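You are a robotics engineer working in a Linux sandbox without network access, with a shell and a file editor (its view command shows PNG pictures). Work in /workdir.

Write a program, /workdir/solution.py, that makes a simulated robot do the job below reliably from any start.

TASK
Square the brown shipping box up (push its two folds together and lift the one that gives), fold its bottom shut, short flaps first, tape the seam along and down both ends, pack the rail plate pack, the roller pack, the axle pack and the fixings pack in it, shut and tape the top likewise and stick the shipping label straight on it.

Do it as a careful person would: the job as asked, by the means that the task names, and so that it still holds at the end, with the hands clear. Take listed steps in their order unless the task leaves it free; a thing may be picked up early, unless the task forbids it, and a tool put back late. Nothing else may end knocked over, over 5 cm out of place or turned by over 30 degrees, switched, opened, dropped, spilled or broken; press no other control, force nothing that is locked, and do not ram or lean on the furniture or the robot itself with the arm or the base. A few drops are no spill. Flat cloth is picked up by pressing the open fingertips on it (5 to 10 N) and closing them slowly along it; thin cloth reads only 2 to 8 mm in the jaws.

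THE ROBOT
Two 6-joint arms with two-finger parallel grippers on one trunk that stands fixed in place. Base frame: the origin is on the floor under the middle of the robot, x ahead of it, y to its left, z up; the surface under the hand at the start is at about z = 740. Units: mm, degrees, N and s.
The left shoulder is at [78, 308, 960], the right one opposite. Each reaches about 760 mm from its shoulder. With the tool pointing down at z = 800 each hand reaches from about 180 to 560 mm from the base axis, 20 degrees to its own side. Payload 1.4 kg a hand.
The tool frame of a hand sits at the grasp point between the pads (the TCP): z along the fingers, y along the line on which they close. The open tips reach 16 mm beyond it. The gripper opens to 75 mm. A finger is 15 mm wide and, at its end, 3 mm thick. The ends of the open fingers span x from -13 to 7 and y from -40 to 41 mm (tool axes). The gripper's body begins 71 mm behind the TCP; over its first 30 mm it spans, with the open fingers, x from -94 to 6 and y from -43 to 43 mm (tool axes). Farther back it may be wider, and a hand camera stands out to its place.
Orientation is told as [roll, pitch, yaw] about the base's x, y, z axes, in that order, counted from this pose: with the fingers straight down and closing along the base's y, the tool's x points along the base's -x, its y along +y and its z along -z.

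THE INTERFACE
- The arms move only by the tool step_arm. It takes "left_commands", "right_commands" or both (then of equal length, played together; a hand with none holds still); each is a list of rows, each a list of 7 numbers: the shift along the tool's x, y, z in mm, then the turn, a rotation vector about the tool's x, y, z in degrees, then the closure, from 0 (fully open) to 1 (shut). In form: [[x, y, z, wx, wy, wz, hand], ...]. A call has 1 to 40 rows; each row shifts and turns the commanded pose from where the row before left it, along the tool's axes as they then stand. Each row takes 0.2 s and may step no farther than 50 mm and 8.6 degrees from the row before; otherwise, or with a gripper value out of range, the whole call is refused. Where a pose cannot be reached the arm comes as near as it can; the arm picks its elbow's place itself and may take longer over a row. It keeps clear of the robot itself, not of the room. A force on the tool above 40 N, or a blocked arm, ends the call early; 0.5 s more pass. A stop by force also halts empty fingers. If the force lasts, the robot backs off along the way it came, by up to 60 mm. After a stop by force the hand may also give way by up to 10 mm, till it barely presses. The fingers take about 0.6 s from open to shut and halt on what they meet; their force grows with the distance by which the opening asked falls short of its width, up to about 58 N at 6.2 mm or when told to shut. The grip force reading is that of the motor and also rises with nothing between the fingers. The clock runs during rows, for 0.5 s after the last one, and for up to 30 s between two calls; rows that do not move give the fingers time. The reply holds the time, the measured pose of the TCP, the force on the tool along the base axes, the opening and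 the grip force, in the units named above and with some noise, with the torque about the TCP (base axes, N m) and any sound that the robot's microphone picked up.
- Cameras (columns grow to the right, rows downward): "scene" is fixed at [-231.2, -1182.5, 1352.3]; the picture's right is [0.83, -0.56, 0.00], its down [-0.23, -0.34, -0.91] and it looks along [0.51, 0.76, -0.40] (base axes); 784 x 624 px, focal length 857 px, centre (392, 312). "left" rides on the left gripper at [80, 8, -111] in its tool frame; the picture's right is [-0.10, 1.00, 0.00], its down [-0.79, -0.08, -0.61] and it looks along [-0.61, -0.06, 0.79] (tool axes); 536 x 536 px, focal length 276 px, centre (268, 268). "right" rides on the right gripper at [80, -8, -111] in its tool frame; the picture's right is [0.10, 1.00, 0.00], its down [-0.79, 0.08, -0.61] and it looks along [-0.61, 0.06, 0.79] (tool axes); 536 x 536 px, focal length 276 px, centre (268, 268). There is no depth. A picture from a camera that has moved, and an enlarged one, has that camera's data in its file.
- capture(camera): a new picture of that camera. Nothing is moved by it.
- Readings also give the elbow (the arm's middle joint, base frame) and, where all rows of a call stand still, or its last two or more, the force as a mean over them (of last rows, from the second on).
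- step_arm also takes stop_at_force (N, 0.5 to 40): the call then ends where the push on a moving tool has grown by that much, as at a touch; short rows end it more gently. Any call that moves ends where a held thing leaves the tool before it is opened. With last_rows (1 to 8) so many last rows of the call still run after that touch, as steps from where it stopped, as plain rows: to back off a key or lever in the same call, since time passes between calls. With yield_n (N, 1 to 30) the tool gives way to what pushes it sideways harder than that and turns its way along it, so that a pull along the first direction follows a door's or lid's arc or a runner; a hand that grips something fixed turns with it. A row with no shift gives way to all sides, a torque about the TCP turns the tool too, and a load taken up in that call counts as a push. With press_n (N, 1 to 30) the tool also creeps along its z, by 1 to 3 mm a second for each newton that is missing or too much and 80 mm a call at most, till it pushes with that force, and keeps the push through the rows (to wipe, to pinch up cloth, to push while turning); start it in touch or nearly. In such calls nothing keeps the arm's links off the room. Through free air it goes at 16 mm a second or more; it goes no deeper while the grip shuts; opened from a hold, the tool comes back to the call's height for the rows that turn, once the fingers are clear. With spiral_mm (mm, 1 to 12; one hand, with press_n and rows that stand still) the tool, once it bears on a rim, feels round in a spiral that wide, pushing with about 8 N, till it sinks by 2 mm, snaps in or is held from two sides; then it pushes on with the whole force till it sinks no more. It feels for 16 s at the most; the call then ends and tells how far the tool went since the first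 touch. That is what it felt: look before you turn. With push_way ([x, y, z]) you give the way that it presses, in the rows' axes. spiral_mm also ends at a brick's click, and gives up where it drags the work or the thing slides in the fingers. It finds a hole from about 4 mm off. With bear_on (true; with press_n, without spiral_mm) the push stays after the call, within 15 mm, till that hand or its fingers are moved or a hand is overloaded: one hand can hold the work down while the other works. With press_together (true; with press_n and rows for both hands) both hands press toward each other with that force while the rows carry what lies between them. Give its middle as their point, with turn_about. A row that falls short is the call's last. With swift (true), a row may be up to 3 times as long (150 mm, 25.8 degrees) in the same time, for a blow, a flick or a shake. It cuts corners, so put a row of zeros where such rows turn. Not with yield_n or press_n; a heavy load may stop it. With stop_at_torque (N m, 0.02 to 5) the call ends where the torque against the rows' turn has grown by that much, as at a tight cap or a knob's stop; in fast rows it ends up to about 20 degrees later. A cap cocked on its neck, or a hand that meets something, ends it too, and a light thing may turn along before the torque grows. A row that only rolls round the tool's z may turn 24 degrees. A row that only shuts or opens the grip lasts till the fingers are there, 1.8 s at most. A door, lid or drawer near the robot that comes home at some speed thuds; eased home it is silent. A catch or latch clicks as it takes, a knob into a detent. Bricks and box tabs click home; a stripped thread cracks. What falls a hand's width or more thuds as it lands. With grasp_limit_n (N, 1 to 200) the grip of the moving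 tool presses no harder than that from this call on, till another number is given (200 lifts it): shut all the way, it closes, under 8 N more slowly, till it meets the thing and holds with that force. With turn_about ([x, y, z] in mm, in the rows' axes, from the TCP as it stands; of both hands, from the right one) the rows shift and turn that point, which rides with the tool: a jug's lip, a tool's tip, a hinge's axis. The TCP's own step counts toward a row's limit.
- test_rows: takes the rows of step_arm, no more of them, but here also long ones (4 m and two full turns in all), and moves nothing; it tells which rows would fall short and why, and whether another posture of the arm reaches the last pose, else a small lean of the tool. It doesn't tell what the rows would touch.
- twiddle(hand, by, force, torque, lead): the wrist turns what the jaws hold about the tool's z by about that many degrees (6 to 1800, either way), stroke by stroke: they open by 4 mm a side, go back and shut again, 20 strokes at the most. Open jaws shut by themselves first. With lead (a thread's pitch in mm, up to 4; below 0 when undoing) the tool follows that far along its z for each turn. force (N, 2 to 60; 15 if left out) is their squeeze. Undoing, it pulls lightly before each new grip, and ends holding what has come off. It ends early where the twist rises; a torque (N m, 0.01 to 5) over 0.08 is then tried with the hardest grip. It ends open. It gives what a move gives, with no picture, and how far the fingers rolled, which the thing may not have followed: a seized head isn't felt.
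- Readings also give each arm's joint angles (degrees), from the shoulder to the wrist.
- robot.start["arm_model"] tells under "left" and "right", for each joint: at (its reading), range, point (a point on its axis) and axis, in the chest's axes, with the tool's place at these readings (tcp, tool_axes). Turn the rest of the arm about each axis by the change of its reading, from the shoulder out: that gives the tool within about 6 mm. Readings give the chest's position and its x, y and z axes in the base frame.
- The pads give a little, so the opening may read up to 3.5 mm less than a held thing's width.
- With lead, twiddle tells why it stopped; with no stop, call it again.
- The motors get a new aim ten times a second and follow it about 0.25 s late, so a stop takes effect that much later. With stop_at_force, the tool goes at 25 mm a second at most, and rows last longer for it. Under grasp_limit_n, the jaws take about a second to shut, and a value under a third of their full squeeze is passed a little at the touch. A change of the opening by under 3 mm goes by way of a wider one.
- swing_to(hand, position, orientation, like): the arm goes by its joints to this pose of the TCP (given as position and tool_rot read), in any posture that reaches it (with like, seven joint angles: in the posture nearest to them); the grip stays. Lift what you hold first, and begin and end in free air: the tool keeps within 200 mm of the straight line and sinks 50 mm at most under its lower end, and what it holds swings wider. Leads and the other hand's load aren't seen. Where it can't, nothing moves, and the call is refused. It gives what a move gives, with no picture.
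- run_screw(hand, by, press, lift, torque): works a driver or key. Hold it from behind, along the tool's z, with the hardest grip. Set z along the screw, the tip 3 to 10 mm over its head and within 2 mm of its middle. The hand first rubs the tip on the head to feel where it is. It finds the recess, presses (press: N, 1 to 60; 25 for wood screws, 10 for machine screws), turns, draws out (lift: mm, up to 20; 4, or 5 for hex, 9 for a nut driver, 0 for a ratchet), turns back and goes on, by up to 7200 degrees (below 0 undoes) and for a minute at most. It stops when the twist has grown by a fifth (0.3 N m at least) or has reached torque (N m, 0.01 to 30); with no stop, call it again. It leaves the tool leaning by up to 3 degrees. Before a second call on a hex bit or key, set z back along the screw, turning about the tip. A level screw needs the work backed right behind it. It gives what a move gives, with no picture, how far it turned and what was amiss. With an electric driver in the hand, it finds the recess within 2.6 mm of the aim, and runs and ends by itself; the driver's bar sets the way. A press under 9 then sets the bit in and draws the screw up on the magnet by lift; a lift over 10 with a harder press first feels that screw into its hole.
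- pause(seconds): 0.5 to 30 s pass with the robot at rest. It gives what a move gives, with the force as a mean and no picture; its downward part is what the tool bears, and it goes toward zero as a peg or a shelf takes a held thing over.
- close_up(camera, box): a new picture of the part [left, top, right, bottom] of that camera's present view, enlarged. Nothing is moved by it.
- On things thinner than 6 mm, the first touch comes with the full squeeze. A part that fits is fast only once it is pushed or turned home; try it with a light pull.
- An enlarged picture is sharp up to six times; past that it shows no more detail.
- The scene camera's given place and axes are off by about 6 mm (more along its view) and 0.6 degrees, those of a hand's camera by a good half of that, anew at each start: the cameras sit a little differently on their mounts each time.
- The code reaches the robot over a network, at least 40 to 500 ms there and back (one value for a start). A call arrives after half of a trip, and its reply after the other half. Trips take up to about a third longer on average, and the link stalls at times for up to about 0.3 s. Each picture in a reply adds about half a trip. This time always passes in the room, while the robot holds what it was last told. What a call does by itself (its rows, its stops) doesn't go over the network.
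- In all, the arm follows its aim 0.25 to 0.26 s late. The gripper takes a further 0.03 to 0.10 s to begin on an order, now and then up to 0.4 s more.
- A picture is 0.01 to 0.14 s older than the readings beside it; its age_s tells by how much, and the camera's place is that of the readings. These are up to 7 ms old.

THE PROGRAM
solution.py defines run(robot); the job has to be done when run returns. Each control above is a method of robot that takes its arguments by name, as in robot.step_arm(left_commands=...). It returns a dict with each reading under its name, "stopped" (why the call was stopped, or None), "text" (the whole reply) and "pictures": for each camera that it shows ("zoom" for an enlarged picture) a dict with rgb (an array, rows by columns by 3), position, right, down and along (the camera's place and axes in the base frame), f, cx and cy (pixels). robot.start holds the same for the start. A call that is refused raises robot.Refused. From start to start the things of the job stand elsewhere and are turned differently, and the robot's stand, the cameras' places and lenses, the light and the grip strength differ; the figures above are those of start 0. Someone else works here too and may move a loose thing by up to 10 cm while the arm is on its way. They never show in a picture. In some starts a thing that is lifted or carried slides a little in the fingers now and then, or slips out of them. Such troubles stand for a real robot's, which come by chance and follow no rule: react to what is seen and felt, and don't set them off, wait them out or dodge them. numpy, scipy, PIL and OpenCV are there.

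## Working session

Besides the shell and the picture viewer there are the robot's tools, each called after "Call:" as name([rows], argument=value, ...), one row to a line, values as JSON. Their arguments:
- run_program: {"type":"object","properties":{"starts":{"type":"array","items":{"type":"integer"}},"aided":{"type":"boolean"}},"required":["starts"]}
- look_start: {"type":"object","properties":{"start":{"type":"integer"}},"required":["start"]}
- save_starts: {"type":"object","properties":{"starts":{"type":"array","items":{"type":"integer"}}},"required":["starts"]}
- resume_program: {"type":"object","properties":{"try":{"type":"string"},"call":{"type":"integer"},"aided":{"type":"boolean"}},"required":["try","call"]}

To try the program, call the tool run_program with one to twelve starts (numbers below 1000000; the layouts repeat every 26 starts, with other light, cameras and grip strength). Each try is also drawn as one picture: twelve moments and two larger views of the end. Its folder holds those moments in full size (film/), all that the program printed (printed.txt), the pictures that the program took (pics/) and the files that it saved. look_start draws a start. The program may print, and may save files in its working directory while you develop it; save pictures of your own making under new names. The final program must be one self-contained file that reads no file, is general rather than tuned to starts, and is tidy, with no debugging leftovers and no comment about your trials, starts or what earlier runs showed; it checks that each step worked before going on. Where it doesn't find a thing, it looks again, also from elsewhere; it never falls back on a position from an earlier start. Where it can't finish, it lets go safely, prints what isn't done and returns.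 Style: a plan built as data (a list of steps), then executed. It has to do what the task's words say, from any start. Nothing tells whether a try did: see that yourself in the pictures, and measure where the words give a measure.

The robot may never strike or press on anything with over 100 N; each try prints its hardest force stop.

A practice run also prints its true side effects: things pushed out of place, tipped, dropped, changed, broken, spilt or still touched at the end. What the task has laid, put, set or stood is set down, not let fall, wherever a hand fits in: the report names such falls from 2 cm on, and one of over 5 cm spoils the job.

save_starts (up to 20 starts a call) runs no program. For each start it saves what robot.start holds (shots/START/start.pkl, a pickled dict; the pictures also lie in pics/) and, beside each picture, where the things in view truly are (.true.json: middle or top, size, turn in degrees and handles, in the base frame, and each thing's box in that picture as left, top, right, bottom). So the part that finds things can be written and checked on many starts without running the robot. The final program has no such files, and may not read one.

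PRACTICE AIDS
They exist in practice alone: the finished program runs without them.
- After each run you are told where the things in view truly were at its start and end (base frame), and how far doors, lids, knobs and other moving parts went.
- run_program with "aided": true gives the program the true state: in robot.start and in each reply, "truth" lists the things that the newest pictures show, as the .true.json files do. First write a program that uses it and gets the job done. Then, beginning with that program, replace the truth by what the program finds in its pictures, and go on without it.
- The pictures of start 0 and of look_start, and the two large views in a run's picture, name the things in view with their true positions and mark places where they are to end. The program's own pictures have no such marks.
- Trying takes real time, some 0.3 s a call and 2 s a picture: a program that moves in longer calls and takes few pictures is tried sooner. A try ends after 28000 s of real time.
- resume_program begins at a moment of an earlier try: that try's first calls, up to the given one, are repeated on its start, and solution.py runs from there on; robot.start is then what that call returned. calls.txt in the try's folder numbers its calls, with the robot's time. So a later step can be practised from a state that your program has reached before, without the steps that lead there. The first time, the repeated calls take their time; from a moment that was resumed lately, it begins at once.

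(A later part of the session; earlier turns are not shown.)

```bash
cd /workdir && cat src/d_things.py src/g_find.py src/h_look.py
```

```text
# ---------------------------------------------------------------- the things

CARD, FLAP = 3.5, 85.0
HALF_LENGTH, HALF_WIDTH, HALF_DEPTH = 120.0, 85.0, 50.7  # from the box's middle to its creases
END_WALL = HALF_LENGTH + CARD
# A flap: the way its wall faces, that wall's distance from the middle, half the flap's width, and how much lower it is creased.
FLAPS = {"left": (180, HALF_LENGTH, 82, CARD), "right": (0, HALF_LENGTH, 82, CARD),
         "far": (90, HALF_WIDTH, 117, 0), "near": (-90, HALF_WIDTH, 117, 0)}
SHORT_REST, LONG_REST = 90.0, 53.0  # where creased flaps spring back to
FOLDS = [(0, 0, 0), (SHORT_REST, 0, 0), (SHORT_REST, LONG_REST, 0), (SHORT_REST, LONG_REST, LONG_REST), (SHORT_REST, 90, 90)]
FLAT_ENDS = (-HALF_LENGTH - 2, HALF_LENGTH + 2 * HALF_WIDTH)
PACKS = {"rail plate": vec(155, 43, 28), "roller": vec(82, 44, 30), "axle": vec(74, 40, 22), "fixings": vec(70, 46, 34)}
LABEL, LABEL_HEIGHT = vec(114, 76), 75.0
GUN_HEIGHT, HUB = 29.0, vec(-103, 62, 25)
GUN_OVER = pose((0, 72, 0), turn(EX, 180))  # half a turn about its handle
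GUN_BALLS = np.array([(0, 0, 15, 13), (0, 0, -15, 13), (-35, 15, 0, 28), (-80, 60, 0, 32), (-104, 85, 0, 32),
                      (-128, 60, 0, 32), (-104, 35, 0, 32), (-230, 36, 0, 18), (-275, 36, 0, 18)], float)


def face_up(frame):
    return frame[2, 2] > 0.5


class Box:
    """The box. Its frame lies on the table under its middle, x along it to the right and y away from the robot.

    Turns counts how often it has been rolled away from the robot by a quarter turn. The upper flaps are those on top or,
    while it lies on a wall, those toward the robot; 0 is open and 90 shut. Skew is how far its walls fall short of square.
    """

    def __init__(self, frame, turns=0, upper=None, lower=None, skew=0.0):
        self.frame, self.turns, self.lying, self.skew = frame, turns, turns % 2 == 0, skew
        self.upper, self.lower = dict(upper or dict.fromkeys(FLAPS, 0.0)), dict(lower or dict.fromkeys(FLAPS, 0.0))

    def moved(self, frame, tumbled=False):
        if tumbled and not self.lying:
            return Box(frame, self.turns + 1, self.lower, self.upper, -self.skew)
        return Box(frame, self.turns + tumbled, self.upper, self.lower, self.skew)

    def folded(self, short, far, near):
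        return Box(self.frame, self.turns, dict(left=short, right=short, far=far, near=near), self.lower, self.skew)

    @property
    def height(self):
        return HALF_WIDTH * cos(self.skew) + CARD if self.lying else HALF_DEPTH + (1.5 if self.lower["near"] > 45 else FLAP)

    @property
    def top(self):
        return self.height + HALF_DEPTH + CARD

    @property
    def middle(self):
        return self.frame @ pose(self.height * EZ, turn(EX, 90 * self.lying))

    @property
    def base(self):
        """The frame under the wall on which it lies."""
        return self.frame @ pose(-HALF_WIDTH * sin(self.skew) * EX)

    def flap(self, name, angle, lower=False):
        """The frame of a flap: on its crease, with x out of its outer face and z toward its edge."""
        facing, distance, _, drop = FLAPS[name]
        end = self.middle @ pose(rot=turn(EX, 180 * lower)) @ pose((HALF_DEPTH - drop) * EZ, turn(EZ, facing))
        skewed = turn(EZ, self.skew if lower else -self.skew)
        return end @ (pose(distance * EX, skewed) if drop else pose(distance * skewed @ EX)) @ pose(rot=turn(EY, -angle))

    def blocks(self, **angles):
        blocks = []
        for name, (_, _, half, drop) in FLAPS.items():
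            blocks.append(block(self.flap(name, 0), (0, -half - 3, drop - 2 * HALF_DEPTH), (CARD, half + 3, drop)))
            for frame in (self.flap(name, angles.get(name, self.upper[name])), self.flap(name, self.lower[name], lower=True)):
                blocks.append(block(frame, (0, -half, 0), (CARD, half, FLAP)))
        return blocks

    def hull(self):
        """Balls of no size all over it, in the frame of its middle."""
        local = apply(inverse(self.middle), np.vstack(corners(self.blocks())))
        return speckle(block(np.eye(4), local.min(axis=0), local.max(axis=0)))


def tube(base, angle):
    """The box lying on a wall, with its short walls raised by an angle."""
    return Box(base @ pose(HALF_WIDTH * cos(angle) * EX), skew=90 - max(angle, 2))


class Scene:
    """Where the things were last seen or put; doubts are other states in which the box may have been left.

    A pack's frame is its middle, with x along it; the gun's is its roller, with x toward the nose and y toward the blade;
    the feeder's lies under its label, with x along that; the instruction board's is the middle of its foot.
    """

    def __init__(self):
        self.front_edge = self.left_edge = self.box = self.box_home = self.gun = self.gun_home = self.feeder = self.board = None
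        self.packs, self.doubts = {}, []

    @property
    def table(self):
        """Which part of a map is the table."""
        return (MAP_X > self.front_edge) & (MAP_Y < self.left_edge)

    def fixtures(self):
        return [block(self.feeder, (-34, -60, 0), (86, 60, LABEL_HEIGHT)),
                block(self.board @ pose(rot=turn(EY, 27)), (-3, -215, -60), (170, 215, 305))]

    def blocks(self, *without):
        """What stands in the arms' way."""
        things = {"table": [TABLE_BLOCK], "fixtures": STAND_BLOCKS + self.fixtures(),
                  "label": [block(self.feeder, (*-LABEL / 2, 0), (*LABEL / 2, LABEL_HEIGHT + 1))],
                  **{name: [(frame, PACKS[name] / 2)] for name, frame in self.packs.items()}}
        if self.gun is not None:
            things["gun"] = [block(self.gun, (-160, -12, -GUN_HEIGHT), (12, 114, GUN_HEIGHT)), block(self.gun, (-290, 26, -16), (-160, 46, 16))]
        if self.box is not None:
            things["box"] = self.box.blocks()
        return [each for name, blocks in things.items() if name not in without for each in blocks]


# ---------------------------------------------------------------- finding the things

RING = np.array([(cos(angle), sin(angle), 0) for angle in range(0, 360, 15)])
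GUN_RED = [HUB + 36.2 * RING, vec(-226, 36, 0) + CUBE * (64, 9.5, 15.5)]  # its hub and its handle
GUN_ROLL = np.vstack([HUB * (1, 1, side) + 53 * RING for side in (1, -1)])
# How it may lie after a fall, from the point of the table under its handle's middle.
GUN_UPSIDE_DOWN = pose((226, -36, GUN_HEIGHT - 2)) @ GUN_OVER
GUN_ON_EDGE = pose(33 * EZ, turn(EY, -21.5) @ turn(EX, -90)) @ pose((226, -36, 0))
SHADOWS = block(np.eye(4), (0, -1500, TABLE - 8), (1500, 1500, TABLE + 8))  # so near the table the box's outline is not to be trusted


def fit_on_table(pictures, colour, solids, guesses, blocks, reaches=(14, 7, 4, 3), least=0.45):
    """Shifts and turns frames on their level till the solids in them fit the pictures.

    Gives the best, with a liking for upright ones, or None if none fits."""
    best = None
    for guess in (guess for guess in guesses if guess is not None):

        def placed(numbers, frame=guess):
            return pose(frame[:3, 3] + (*numbers[:2], 0), turn(EZ, numbers[2]) @ frame[:3, :3])

        liking = 0.8 + 0.2 * abs(guess[2, 2])
        if least > 0.86 * liking:
            break
        numbers, borne, unsure = fit(pictures, colour, lambda numbers: [apply(placed(numbers), solid) for solid in solids],
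                                     (0, 0, 0), (15, 15, 15), reaches, blocks)
        if borne * liking > least and max(unsure) < 7:
            best, least = placed(numbers), borne * liking
    return best


def find_in_hand(picture, colour, solids, grip):
    """The tool's pose in the frame of what it holds, which may have slid or swung between the pads; None if that is not there."""
    tool = picture.camera @ inverse(MOUNTS[picture.arm.side] @ small_pose(picture.arm.errors[12:]))

    def shape(six):
        return [apply(tool @ small_pose(six) @ inverse(grip), solid) for solid in solids]

    fits = [fit([picture], colour, shape, (0, 0, 0, 0, swing, 0), (8, 1, 4, 1, 10, 1), (16, 8, 4, 3)) for swing in (0, -25, 25)]
    six, borne, _ = max(fits, key=lambda found: found[1] - abs(found[0][4]) / 300)
    return grip @ inverse(small_pose(six)) if borne > 0.45 else None


def find_flat(pictures, blocks, last):
    return fit_on_table(pictures, "card", flat_shape((0, 0, 0)) - TABLE * EZ, (last, spot_flat(pictures)), blocks, least=0.65)


def find_pack(pictures, name, blocks, last, area):
    """Finds a pack that lies flat, lies on its side or stands on its end."""

    def guesses():
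        yield last
        for attitude in (np.eye(3), turn(EX, 90), turn(EY, 90)):
            half = np.abs(attitude @ PACKS[name]) / 2
            view = np.fmin(*(top_view(pictures, lambda picture: picture.filled(name), share * half[2], blocks) for share in (0.3, 1.7)))
            frame = match(view, [(*-half[:2], *half[:2])], [(*-half[:2] - 20, *half[:2] + 20)], range(0, 180, 10), area)
            yield from (frame @ pose(half[2] * EZ, turn(EZ, yaw) @ attitude) for yaw in (0, 35, -35, 70, -70))

    return fit_on_table(pictures, name, [CUBE * PACKS[name] / 2], guesses(), blocks, (20, 12, 6, 4, 3))


def colour_share(pictures, colour, points, blocks):
    """The share of some points that have a colour where the pictures show them."""
    seen = [sample(picture.mask(colour), picture.project(points)[0])[picture.sees(points, blocks)] for picture in pictures]
    return np.concatenate([[0], *seen]).mean()


def find_gun(pictures, blocks, last, area):
    """Finds the gun by its red hub and handle or, as it may have fallen any way up, by its handle and by where its roll is."""
    red, reaches = top_view(pictures, lambda picture: picture.mask("gun"), 48, blocks), (20, 12, 6, 4, 3)
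    lasts = [] if last is None else [last]
    frame = match(red, [(49, -2, 103, 52), (-110, -12, 18, 12)], [(20, -30, 132, 78), (-130, -40, 30, 40)], range(-180, 180, 8), area)
    gun = fit_on_table(pictures, "gun", GUN_RED, filter(face_up, [*lasts, frame @ pose((180, -36, GUN_HEIGHT))]), blocks, reaches, 0.65)
    if gun is not None and colour_share(pictures, "gun", apply(gun, HUB + 25 * RING), blocks) > 0.3:
        return gun

    def merit(gun):
        return np.prod([fit(pictures, colour, lambda shift: [apply(gun, solid) + shift], np.zeros(3), (3, 3, 3), (6, 3), blocks)[1]
                        for colour, solid in (("gun", GUN_RED[1]), ("tape", GUN_ROLL))])

    frame = match(red, [(-55, -9, 0, 9), (0, -9, 55, 9)], [(-75, -40, 75, 40)], range(0, 180, 6), area)
    guesses = lasts + [frame @ pose(rot=turn(EZ, yaw)) @ rest for rest in (GUN_UPSIDE_DOWN, GUN_ON_EDGE) for yaw in (0, 180)]
    guns = [gun for gun in (fit_on_table(pictures, "gun", GUN_RED[1:], [guess], blocks, (32, *reaches)) for guess in guesses) if gun is not None]
    guns += [gun @ GUN_OVER for gun in guns if abs(gun[2, 2]) > 0.9]
    return max([(0.22, None)] + [(merit(gun) / (1 + face_up(gun)), gun) for gun in guns], key=lambda pair: pair[0])[1]


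def fit_box(pictures, box, blocks):
    """The box, with its skew and half-open flaps, that fits the pictures near a guess, and the share of its outline that they bear out."""
    ajar = [name for name, angle in box.upper.items() if 5 < angle < 85]

    def state(numbers):
        return Box(flat_pose(*numbers[:2], TABLE, numbers[2]), box.turns, {**box.upper, **dict(zip(ajar, numbers[4:]))}, box.lower, numbers[3])

    guess = vec(*place_of(box.frame), box.skew, *(box.upper[name] for name in ajar))
    spread = (30, 30, 10, 1 if box.turns else 8, *(10 if box.upper[name] > 15 else 2 for name in ajar))
    fits = []
    for reaches in ((16, 10, 5, 3), (50, 32, 20, 10, 5, 3)):
        if not fits or fits[0][1] < 0.85 or max(fits[0][2][:3]) > 4:
            fits.append(fit(pictures, "card", lambda numbers: corners(state(numbers).blocks()), guess, spread, reaches, [*blocks, SHADOWS]))
    numbers, borne, unsure = max(fits, key=lambda found: found[1])
    doubt = unsure ** 2 / (unsure ** 2 + 16 + (numbers - guess) ** 2 / 4)
    expected = borne > 0.9 and norm((numbers - guess)[:3]) < 12
    return state(numbers + doubt * (guess - numbers)), borne * (max(unsure[:3]) < (20 if expected else 10))


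def find_box(pictures, guesses, blocks):
    """Tries some guesses, the likeliest first, where they are and then wherever the pictures show most card."""

    def tried(guess, frame):
        box, borne = fit_box(pictures, guess.moved(frame), blocks)
        return borne - 0.15 * strayed(guess.frame, box.frame, 30, 10) - 0.04 * (guess is not guesses[0]), box

    def spot(guess):
        half = np.abs(apply(inverse(guess.frame), np.vstack(corners(guess.blocks())))).max(axis=0)[:2]
        view = np.minimum(*(top_view(pictures, lambda picture: picture.mask("card"), share * guess.height, blocks) for share in (0.2, 1.8)))
        return match(view, [(*-half, *half)], [(*-half - 30, *half + 30)], place_of(guess.frame)[2] + np.arange(-40, 41, 8))

    flats, others = [guess for guess in guesses if guess.skew > 85], [guess for guess in guesses if guess.skew <= 85]
    found = [(0.53, None)] + [tried(guess, guess.frame) for guess in others]
    if max(merit for merit, _ in found) < 0.65:
        base = find_flat(pictures, blocks, flats[0].base) if flats else None
        if base is not None:
            return tube(base, 0)
        found += [tried(guess, spot(guess)) for guess in others]
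    return max(found, key=lambda pair: pair[0])[1]


def brightness(picture):
    return np.log(picture.hsv[..., 2] + 10)


def find_feeder(pictures, last, area):
    """Finds the white label on the dark feeder."""
    frame = match(top_view(pictures, brightness, LABEL_HEIGHT), [(*-LABEL / 2, *LABEL / 2)], [(-30, -58, 82, 58)], range(-72, 73, 6), area)
    return fit_on_table(pictures, "white", [CUBE[::2] * (*LABEL / 2, 0) + LABEL_HEIGHT * EZ], (last, frame), (), (8, 5, 3, 3))


def bare_table(picture):
    """Where a picture has the table's cool grey."""
    smooth = cv2.GaussianBlur(picture.rgb, (0, 0), 1.5)
    tint = (smooth[..., 2] - smooth[..., 0]) / (smooth.mean(axis=2) + 10)
    return np.float32((tint > 0.025) & (tint < 0.2) & (smooth[..., 1] > 85))


def find_board(table, flat):
    """Finds the foot of the instruction board, behind the box."""
    behind = (MAP_X > flat[0, 3] + 140) & (np.abs(MAP_Y - apply(flat, HALF_WIDTH * EX)[1]) < 200)
    return match(-table, [(0, -210, 50, 210)], [(-24, -210, 0, 210)], range(-30, 31, 3), behind)


def find_table_edges(table):
    """The table's front and left edge."""
    bare = np.nan_to_num(table) > 0.6
    front = MAP_X[0][np.argmax(bare.mean(axis=0) > 0.25)]
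    return front, MAP_Y[::-1, 0][np.argmax(bare[::-1, (MAP_X[0] > front) & (MAP_X[0] < front + 300)].mean(axis=1) > 0.6)]


# ---------------------------------------------------------------- looking

# Joint angles. Those of the survey differ enough to show up the errors of all joints; the lookouts are high above everything.
SURVEY = {"left": [(-30, 42, 52, 76, -39, 103), (-65, 25, 109, 19, 28, 95), (-26, 28, 129, -53, -37, 83),
                   (-49, -20, 148, -15, 14, 22), (-32, 25, 136, -57, -67, -65), (-52, 47, 55, 58, -10, -72), (19, -10, 113, 80, -41, -90)],
          "right": [(-28, 41, 74, 80, 28, -53), (-69, -7, 147, -1, 65, -95), (-33, 26, 113, 53, 58, 98),
                    (43, -16, 97, 79, -29, 102), (56, -6, 147, 9, -51, 89), (51, 30, 97, 71, -46, -94)]}
LOOKOUTS = {"left": [(-8, -3, 81, 77, 0, 0), (-35, -10, 80, 76, 0, 0), (19, -10, 111, 79, -41, -90), (5, 12, 70, 70, -40, 60),
                     (-20, -15, 103, 66, 25, 67), (13, -18, 89, 78, -26, -92)],
            "right": [(-25, -3, 81, 77, 0, 0), (15, -10, 80, 76, 0, 0), (45, -15, 107, 73, -30, -101), (-50, 25, 70, 55, 45, -60),
                      (-60, 5, 75, 70, 15, 0), (-18, -17, 108, 76, -18, -35)]}
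# Where things may stand before they have been seen.
UNSEEN = STAND_BLOCKS + [block(np.eye(4), (130, -1500, 0), (1500, 1500, 830)), block(np.eye(4), (615, -1500, 0), (1500, 1500, 1020)),
                         block(np.eye(4), (-500, 560, 0), (1500, 1500, 2000))]


def lookout(arm, number=0):
    return arm.tool(LOOKOUTS[arm.side][number] + arm.errors[:6])


def obstacles(job, arm):
    return UNSEEN if job.scene.feeder is None else job.scene.blocks(arm.load.name)


def make_way(job, arm):
    """Takes the other arm out of this one's way."""
    other = job.rig.other(arm)
    if strayed(job.rig.aim[other], lookout(other), 20, 5):
        job.rig.travel(other, lookout(other), job.scene.blocks())


def views(job, first, roam=True):
    """Some pictures, then ever more new ones: from where the cameras are and, if the hands may roam, from the lookouts."""
    yield first
    yield [job.eyes.shoot(arm) for arm in (None, *job.rig.arms)]
    pictures = []
    for number in range(len(LOOKOUTS["left"]) * roam):
        for arm in job.rig.arms:
            job.rig.travel(arm, lookout(arm, number), obstacles(job, arm), 0 if number and not job.rig.squeeze[arm] else None)
        pictures += [job.eyes.shoot(arm) for arm in (None, *job.rig.arms)]
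        yield pictures


def seek(job, name, first, finder, roam=True):
    for pictures in views(job, first, roam):
        found = finder(pictures)
        if found is not None:
            return found
    raise Trouble("the %s is not to be seen" % name)


def peer(job, arm, point, way):
    """A picture of a point by an arm's camera, from as near to one direction as the arm can come."""
    rig, blocks, chance = job.rig, job.scene.blocks(), np.random.default_rng(0)
    others = rig.other(arm).shape(rig.at(rig.other(arm)))[0]
    for spread in np.linspace(0, 0.6, 900):
        out = unit(unit(way) + chance.normal(0, spread, 3))
        tool = pose(point + chance.uniform(230, 360) * out, tool_axes(-out, chance.normal(size=3)) @ turn(EX, -22)) @ inverse(MOUNTS[arm.side])
        if rig.room(arm, tool, blocks, others) > 25:
            rig.travel(arm, tool, blocks)
            break
    return job.eyes.shoot(arm)


def close_look(job, blocks):
    return job.eyes.look(np.vstack([speckle(each) for each in blocks])[:, :3])


def see_pack(job, name, pictures=None, roam=True):
    scene = job.scene
    last = scene.packs.get(name, np.eye(4))
    found = seek(job, name + " pack", pictures or close_look(job, [(last, PACKS[name] / 2)]),
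                 lambda pictures: find_pack(pictures, name, scene.blocks(name, "table", "label"), last, scene.table), roam)
    scene.packs[name] = pose(found[:3, 3], turn(EZ, 180 * (found[:3, 0] @ last[:3, 0] < 0)) @ found[:3, :3])
    return scene.packs[name]


def see_gun(job, pictures=None, roam=True):
    scene = job.scene
    scene.gun = seek(job, "tape gun", pictures or job.eyes.look(apply(scene.gun, np.vstack(GUN_RED))),
                     lambda pictures: find_gun(pictures, scene.blocks("gun", "table"), scene.gun, scene.table), roam)
    return scene.gun


def see_box(job, pictures=None, roam=True):
    scene = job.scene
    scene.box = seek(job, "box", pictures or close_look(job, scene.box.blocks()),
                     lambda pictures: find_box(pictures, (scene.box, *scene.doubts), scene.blocks("box", "table")), roam)
    scene.doubts = []
    return scene.box


def expect_box(job):
    """Makes sure that the box still is as it was."""
    last, box = job.scene.box, see_box(job, roam=False)
    if strayed(last.frame, box.frame, 20, 7):
        raise Trouble("the box is no longer where it was")
    return box


def survey(job):
    """Looks at the table from many sides, which tells the errors of the arms and cameras and where everything is."""
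    rig, eyes, scene = job.rig, job.eyes, job.scene
    for arm in rig.arms:
        rig.travel(arm, lookout(arm), UNSEEN, 0)
    pictures = [eyes.shoot()]
    for arm in rig.arms:
        for joints in SURVEY[arm.side] + LOOKOUTS[arm.side][:1]:
            rig.travel(arm, arm.tool(vec(*joints)), UNSEEN)
            pictures.append(eyes.shoot(arm))
    pictures.append(eyes.shoot())
    flat = calibrate(eyes, pictures)
    if flat is None:
        raise Trouble("the flat box is not to be seen")
    table = top_view(pictures, bare_table, 0)
    scene.box, scene.board, (scene.front_edge, scene.left_edge) = tube(flat, 0), find_board(table, flat), find_table_edges(table)
    scene.feeder = seek(job, "label", pictures[1:-1], lambda pictures: find_feeder(pictures, None, scene.table))
    see_gun(job, pictures[1:-1])
    for name in PACKS:
        see_pack(job, name, pictures[1:-1])
    calibrate(eyes, pictures, scene.blocks("box", "table"))  # now it is known what hides parts of the box
    scene.gun_home = scene.gun
```

```bash
cd /workdir && cat src/j_packs.py src/z_plan.py
```

```text
# ---------------------------------------------------------------- the packs
# They wait on the left, clear of the work, and go into the middle of the box in two stacks, which leaves the short flaps room to bend.
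# The long pack lies toward one end, so that the flap at the other can be bent past it.

# Each has its place along and across the box, the pack under it, and how far along it may lie from that place.
STACKS = {"rail plate": (25, 27, None, 6), "roller": (0, -27, None, 8), "axle": (0, -27, "roller", 3), "fixings": (0, 27, "rail plate", 2)}
WAITING_LINE, HOVER = 150.0, 52.0
DEPTHS = (1, 0.8, 0.6, 0.3, 0.15)


def pack_grip(name, flip, tilt, shift=0.0, lean=0.0):
    """The tool's pose, in a pack's frame, when it holds the pack across its width."""
    tips = (shift, 0, 8 + 26 * abs(sin(lean)) - PACKS[name][2] / 2)
    return pose(rot=turn(EZ, 180 * flip)) @ tip_at(tips, turn(EX, lean) @ turn(EY, -tilt) @ TOOL_DOWN)


def pack_load(name, grip):
    length, _, height = PACKS[name]
    return Load(name, grip, 1.2, balls=[(x * (length - height) / 2, y, 0, height / 2) for x in (-1, -0.5, 0, 0.5, 1) for y in (-8, 8)])


def squared(grip):
    """What becomes of a leaning grip when the jaws have turned the pack square to them."""
    return pose(grip[:3, 3], tool_axes(grip[:3, 2] * (1, 0, 1), EY * grip[1, 1]))


def above(tool, up=HOVER):
    """A pose from which the fingers come down to another without straying along the line on which they close."""
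    return shifted(tool, up * (EZ - tool[2, 1] * tool[:3, 1]))


def pick_cases(scene, name, tool):
    return [(each, scene.blocks(name)) for each in (tool, above(tool))]


def any_grip(job, name):
    """An arm and a grip with which a pack can be taken where it lies, and the room that they have."""
    frame, found = job.scene.packs[name], []
    for arm in job.rig.arms:
        for flip in (0, 1):
            numbers, room = best_posture(arm, lambda *numbers: pick_cases(job.scene, name, frame @ pack_grip(name, flip, *numbers)),
                                         [(-15, 8, 48), (-8, 0, 8), (-12, 0, 12)], PACKS[name][1] + 20, tries=40)
            found.append((arm, pack_grip(name, flip, *numbers), room))
    return max(found, key=lambda way: way[2] + 25 * (way[0] is job.rig.left))


def take_pack(job, name, arm, grip):
    rig, scene = job.rig, job.scene
    last, width = scene.packs[name], PACKS[name][1]
    rig.travel(arm, above(last @ grip), scene.blocks(), width + 24)
    if strayed(last, see_pack(job, name, roam=False), 15, 12):
        raise Trouble("the %s pack is no longer where it was" % name)
    tool = scene.packs[name] @ grip
    arm.opening = max(width + vec(24, 18, 12), key=lambda opening: min(5, clearances(arm.shape(tool, opening)[0][:12], scene.blocks(name, "table")).min()))
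    rig.move({arm: above(tool, 32)}, rest=1)
    rig.move({arm: rig.settle(arm, above(tool, 32)) @ tool}, rest=1)
    if abs(rig.grip(arm, 45) + 2 - width) > 6:
        raise Trouble("the fingers have missed the %s pack" % name)
    along, _, up = (inverse(scene.packs[name]) @ rig.at(arm))[:3, 3]
    arm.load = pack_load(name, squared(pose((along, grip[1, 3], up), grip[:3, :3])))
    rig.move({arm: above(tool)}, rest=1)


def check_pack_in_hand(job, arm):
    name = arm.load.name
    grip = find_in_hand(job.eyes.shoot(arm), name, [CUBE * PACKS[name] / 2], arm.load.grip)
    if grip is None:
        raise Trouble("the %s pack has slipped" % name)
    if strayed(grip, arm.load.grip, 14, 8):
        raise Trouble("the %s pack has turned in the fingers" % name)
    arm.load = pack_load(name, grip)


def release_pack(job, arm, place):
    """Sets the pack down at a place just under it."""
    rig, width = job.rig, PACKS[arm.load.name][1]
    tool = place @ arm.load.grip
    rig.move({arm: shifted(tool, 10 * EZ)}, rest=1)
    tool = rig.settle(arm, shifted(tool, 10 * EZ)) @ tool
    rig.move({arm: shifted(tool, -2 * EZ)}, speed=60, rest=1)
    arm.load = Load()
    rig.move({arm: tool})
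    rig.jaws(arm, width + 11)


def lay_flat(job, name):
    """Tips a pack over if it has come to rest on its side or its end."""
    rig, scene, last = job.rig, job.scene, job.scene.packs[name]
    high, wide = abs(last[2, :3] @ PACKS[name]), PACKS[name][2]
    if abs(last[2, 2]) > 0.5:
        return

    def tipping(angle, back, flip, way, tilt, lean):
        edge = flat_pose(*last[:2, 3], TABLE + angle / 20, heading(last[:3, 2]) + 90 + 180 * flip) @ pose(way * wide / 2 * EY, turn(EX, -way * angle))
        return edge @ tip_at((0, -way * wide / 2, high - 18), turn(EX, way * lean) @ turn(EY, -tilt) @ TOOL_DOWN) @ pose(-back * EZ)

    def plan(arm, *manner):
        posture, room = best_posture(arm, lambda *posture: [(tipping(*stage, *manner, *posture), scene.blocks(name)) for stage in itertools.product((48, 0), (0, HOVER))],
                                     [(-15, 8, 45), (0, 0, 8)], wide + 20, tries=40)
        return room, arm, (*manner, *posture)

    room, arm, manner = max((plan(*each) for each in itertools.product(rig.arms, (0, 1), (1, -1))), key=lambda found: found[0])
    if room < -4:
        raise Trouble("no hand can tip the %s pack over" % name)
    make_way(job, arm)
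    rig.travel(arm, tipping(0, HOVER, *manner), scene.blocks(), wide + 24)
    if strayed(last, see_pack(job, name, roam=False), 8, 8):
        raise Trouble("the %s pack is no longer where it was" % name)
    rig.move({arm: tipping(0, 0, *manner)}, rest=1)
    rig.grip(arm, 20)
    rig.move({arm: [tipping(angle, 0, *manner) for angle in (16, 32, 48)]}, rest=1)
    rig.jaws(arm, wide + 20)
    rig.move({arm: tipping(48, HOVER, *manner)}, speed=40, rest=1)
    if abs(see_pack(job, name)[2, 2]) < 0.5:
        raise Trouble("the %s pack still does not lie flat" % name)


def waiting_place(job, name, arm, grip):
    """The free place farthest from the work where an arm can put a pack, and the left one can take it again."""
    scene, left = job.scene, job.rig.left

    def needs(frame, half):
        fingers = [(x, side * (half[1] + 12), 0, 9) for x in (-14, 0, 14) for side in (-1, 1)]
        return moved_balls(frame, np.vstack([speckle((np.eye(4), half * (1, 1, 0))) + (0, 0, 0, 7), fingers]))

    half, blocks, places = PACKS[name] / 2, scene.blocks(name, "table"), []
    others = np.vstack([(0, 0, 0, 0)] + [needs(frame, PACKS[other] / 2) for other, frame in scene.packs.items() if other != name])
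    for x, y, skew in itertools.product(range(240, 600, 14), range(0, int(scene.left_edge) - 25, 14), (0, -20, 20, -45, 45)):
        out = vec(x, y) - ARM_BASE["left"][:2]
        place = flat_pose(x, y, TABLE + half[2], heading(out) + skew)
        outline = apply(place, CUBE * half)
        if norm(out) > 265 and outline[:, 0].min() > scene.front_edge + 12 and outline[:, 1].max() < scene.left_edge - 14:
            places.append((min(outline[:, 1].min(), WAITING_LINE + 15) + 0.08 * min(y, 390) - 0.08 * abs(norm(out) - 330) - 0.2 * abs(skew), place))
    for _, place in sorted(places, key=lambda pair: -pair[0]):
        if min(clearances(others, [(place, half)]).min(), clearances(needs(place, half), blocks).min()) > 2:
            for turned in (place, place @ pose(rot=turn(EZ, 180))):
                if min(posture_room(each, pick_cases(scene, name, tool), 70) for each, tool in ((arm, turned @ grip), (left, place @ pack_grip(name, 0, 14)))) > 6:
                    return turned
    raise Trouble("there is no free place for the %s pack" % name)


def set_pack_aside(job, name):
    rig, scene = job.rig, job.scene
    lay_flat(job, name)
    arm, grip, room = any_grip(job, name)
    if room < -4:
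        raise Trouble("no hand can take the %s pack" % name)
    place = waiting_place(job, name, arm, squared(grip))
    make_way(job, arm)
    take_pack(job, name, arm, grip)
    rig.travel(arm, above(place @ arm.load.grip), scene.blocks(name))
    scene.packs[name] = place
    check_pack_in_hand(job, arm)
    release_pack(job, arm, place)
    rig.move({arm: above(rig.aim[arm])}, rest=1)
    see_pack(job, name)


def clear_work_place(job):
    """Moves the packs that lie where the box and the hands will have to go, and the others too if they take up too much room."""
    scene, moves = job.scene, dict.fromkeys(PACKS, 0)

    def in_the_way(name):
        return apply(scene.packs[name], CUBE * PACKS[name] / 2)[:, 1].min() < WAITING_LINE - 12

    while any(in_the_way(name) for name in PACKS):
        names = ([name for name in PACKS if in_the_way(name) and moves[name] < 2] or [name for name in PACKS if not moves[name] and any_grip(job, name)[2] > 4]
                 or [name for name in PACKS if in_the_way(name) and moves[name] < 3])
        if not names:
            return
        name = next((name for name in sorted(names, key=moves.get) if any_grip(job, name)[2] > 4), names[0])
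        set_pack_aside(job, name)
        moves[name] += 1


def place_in_box(box, name):
    along, across, under, _ = STACKS[name]
    return box.frame @ pose((along, across, 2 * CARD + PACKS[name][2] / 2 + (PACKS[under][2] if under else 0)))


def plan_lowering(job, name):
    """The grip with which the left hand can reach a pack's place in the box, and the pack's poses on its way there from above (1)."""
    scene, blocks = job.scene, job.scene.blocks(name, "box") + job.scene.box.blocks(left=0, right=0)

    def lowering(share, lean, lean_x, lean_y):
        place, high = place_in_box(scene.box, name), ramp(share, (0.3, 1), (0, 1))
        rise = TABLE + scene.box.top + FLAP + 28 + PACKS[name][2] / 2 - place[2, 3]
        return place @ pose((0, STACKS[name][1] * ramp(share, (0.2, 0.6), (0, -0.6)), share * rise), from_rotvec((lean + high * (lean_y - lean), high * lean_x, 0)))

    def cases(tilt, shift, *leans):
        return [(lowering(share, *leans) @ pack_grip(name, 0, tilt, shift), blocks) for share in (0, 1, 0.3, 0.65)]

    tilt, shift, *leans = choose(job.rig.left, cases, [(0, 10, 18), (-10, 2, 16), (-10, 0, 10), (-25, 0, 10), (-10, 0, 25)], PACKS[name][1] + 12)
    return pack_grip(name, 0, tilt, shift), lambda share: lowering(share, *leans)


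def leave_in_box(job, lowering):
    rig, left = job.rig, job.rig.left
    name, grip = left.load.name, left.load.grip
    release_pack(job, left, lowering(0))
    job.scene.packs.pop(name, None)
    rig.move({left: [lowering(share) @ grip for share in DEPTHS[::-1]]}, speed=150, rest=1)


def put_in_box(job, name):
    rig, scene, left = job.rig, job.scene, job.rig.left
    if name not in scene.packs:
        return
    lay_flat(job, name)
    grip, lowering = plan_lowering(job, name)

    def room(frame):
        return posture_room(left, pick_cases(scene, name, frame @ grip), PACKS[name][1] + 20)

    def best_way_round():
        return max((scene.packs[name] @ pose(rot=turn(EZ, angle)) for angle in (0, 180)), key=room)

    if room(best_way_round()) < 2:
        set_pack_aside(job, name)
    scene.packs[name] = best_way_round()
    swept = np.vstack([left.shape(lowering(share) @ grip)[0] for share in (0, 1)])
    rig.travel(rig.right, lookout(rig.right, int(between(swept, rig.right.shape(lookout(rig.right, 1))[0]) > 45)), scene.blocks())
    take_pack(job, name, left, grip)
    rig.travel(left, lowering(1) @ left.load.grip, scene.blocks(name))
    check_pack_in_hand(job, left)
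    expect_box(job)
    rig.move({left: [lowering(share) @ left.load.grip for share in DEPTHS]})
    leave_in_box(job, lowering)


def look_into_box(job):
    """A picture from over the box's near side, which shows both its ends alike."""
    box, left, blocks = job.scene.box, job.rig.left, job.scene.blocks()

    def viewing(back, up, *lean):
        return box.frame @ tip_at((0, -back, box.top + FLAP + up), pointing(*lean, 0), MOUNTS["left"][:3, 3])

    manner = choose(left, lambda *manner: [(viewing(*manner), blocks)], [(85, 110, 135), (165, 180, 220), (-4, 0, 14), (-8, 0, 12)], tries=40)
    job.rig.travel(left, viewing(*manner), blocks, 0)
    return job.eyes.shoot(left)


def shift_in_box(job, name, by):
    """Shifts a pack that lies near its place along the box."""
    rig, left = job.rig, job.rig.left
    grip, lowering = plan_lowering(job, name)
    rig.travel(left, lowering(1) @ grip, job.scene.blocks(), PACKS[name][1] + 11)
    rig.move({left: [lowering(share) @ grip for share in (*DEPTHS, 0)]}, rest=1)
    rig.grip(left, 45)
    left.load = pack_load(name, shifted(grip, ((inverse(lowering(0)) @ rig.at(left))[0, 3] + by - grip[0, 3]) * EX))
    leave_in_box(job, lowering)


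def centre_in_box(job, name):
    """Looks for a pack in the box, and shifts it if it is in the way of a short flap."""
    scene = job.scene
    for _ in range(3):
        picture = look_into_box(job)
        place = place_in_box(see_box(job, [picture], roam=False), name)
        found = fit_on_table([picture], name, [CUBE * PACKS[name] / 2], [place], scene.blocks("table"), (20, 12, 6, 4, 3), least=0.3)
        if found is None or strayed(place, found, 25, 10):
            floor = apply(scene.box.frame, [(u, v, 25) for u in range(-116, 117, 4) for v in range(-80, 81, 4)])
            if sample(picture.mask(name) * (picture.rgb @ COLOURS[name][4] > 35), picture.project(floor)[0]).sum() < 15:
                raise Trouble("the %s pack is not in the box" % name)
            return
        off = (inverse(place) @ found)[0, 3]
        if abs(off) < STACKS[name][3]:
            return
        shift_in_box(job, name, -off)


# ---------------------------------------------------------------- the plan

def put_gun_back(job):
    """Slides the gun to where it lay, or as near to that as the hand reaches."""
    scene = job.scene
    right_gun(job)
    inward, middle = unit(level(ARM_BASE["right"] - scene.gun_home[:3, 3])), pose((-130, 48, 0))
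    changes = sorted(itertools.product((0, 10, 20, 30), range(-20, 21, 5)), key=lambda change: norm(vec(*change) * (1, 2)))
    places = (shifted(scene.gun_home, shift * inward) @ middle @ pose(rot=turn(EZ, angle)) @ inverse(middle) for shift, angle in changes)
    goal = next((place for place in places if sliding_grip(job, place)[1] > 2), scene.gun_home)
    if strayed(scene.gun, goal, 20, 8):
        slide_gun(job, goal)
    if strayed(scene.gun @ middle, scene.gun_home @ middle, 45, 26):
        raise Trouble("the tape gun is not back in its place")


def hands_clear(job):
    for arm in job.rig.arms:
        job.rig.travel(arm, lookout(arm), obstacles(job, arm))


def ease_off(job, by):
    """Stops pressing, and moves the hands a little away from the table, the robot and each other."""
    job.rig.move({arm: shifted(job.rig.at(arm), by * vec(1, -arm.outward, 1)) for arm in job.rig.arms}, rest=2)


def let_go(job):
    """Sets down what the hands hold and takes them clear."""
    rig, scene = job.rig, job.scene
    for by in (0, 8, 14, 20):
        if job.manages(ease_off, by):
            break
    for arm in rig.arms:
        if arm.load.weight and rig.width(arm) < 12:
            arm.load = Load()
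        if arm.load.name == "gun":
            lay_gun_down(job)
        elif arm.load.name in scene.packs:
            rig.travel(arm, above(scene.packs[arm.load.name] @ arm.load.grip), scene.blocks(arm.load.name))
            release_pack(job, arm, scene.packs[arm.load.name])
        elif rig.squeeze[arm]:
            arm.load = Load()
            rig.jaws(arm, min(75, rig.width(arm) + 25))
    hands_clear(job)


def look_again(job):
    scene = job.scene
    if scene.gun_home is not None:
        pictures = [job.eyes.shoot(arm) for arm in (None, *job.rig.arms)]
        scene.doubts += [scene.box.folded(*fold) for fold in FOLDS if not scene.box.lying]
        see_box(job, pictures)
        job.manages(see_gun, pictures)
        for name in list(scene.packs):
            seen = job.manages(see_pack, name, pictures)
            if scene.box.turns == 3 and (not seen or np.all(np.abs(inverse(scene.box.frame) @ scene.packs[name])[:2, 3] < (HALF_LENGTH, HALF_WIDTH))):
                del scene.packs[name]  # it is looked for in the box later
        if not scene.box.lying and strayed(scene.box_home, scene.box.frame, 45, 10):
            job.manages(carry_box, scene.box_home)


def closing(end):
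    return [("fold the %s's short flaps" % end, fold_short_flaps), ("turn the box for shutting its %s" % end, set_box_askew, FOLDING_DRIFT),
            *[("fold the %s's %s long flap" % (end, name), fold_long_flap, name) for name in LONG_POSTURES], ("tape the %s" % end, tape_seam)]


def packing(name):
    return [("put the %s pack in" % name, put_in_box, name), ("see that the %s pack lies right" % name, centre_in_box, name)]


PLAN = [("find the things", survey),
        ("move the packs out of the way", clear_work_place),
        ("square the box up", square_box),
        ("stand the box bottom up", turn_box, 1),
        *closing("bottom"),
        ("turn the box over", turn_box, 3),
        *[step for name in STACKS for step in packing(name)],
        *closing("top"),
        ("stick the label on", stick_label),
        ("see that the label is straight", check_label),
        ("put the tape gun back", put_gun_back),
        ("take the hands clear", hands_clear)]
ATTEMPTS = 6


class Job:
    def __init__(self, robot):
        self.rig, self.scene = Rig(robot), Scene()
        self.eyes = Eyes(self.rig)

    def manages(self, action, *arguments):
        try:
            action(self, *arguments)
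        except (Trouble, self.rig.robot.Refused) as trouble:
            print("Trouble:", trouble)
            return False
        return True

    def gets_through(self, action, *arguments):
        """Tries a step several times, letting go and looking again in between."""
        for _ in range(ATTEMPTS):
            if self.manages(action, *arguments):
                return True
            if not all(any(self.manages(remedy) for _ in range(3)) for remedy in (let_go, look_again)):
                break
        return False


def run(robot):
    job = Job(robot)
    for number, (_, *step) in enumerate(PLAN):
        if not job.gets_through(*step):
            print("Not done:", "; ".join(text for text, *_ in PLAN[number:]))
            return
    print("The box is packed, taped and labelled.")
```

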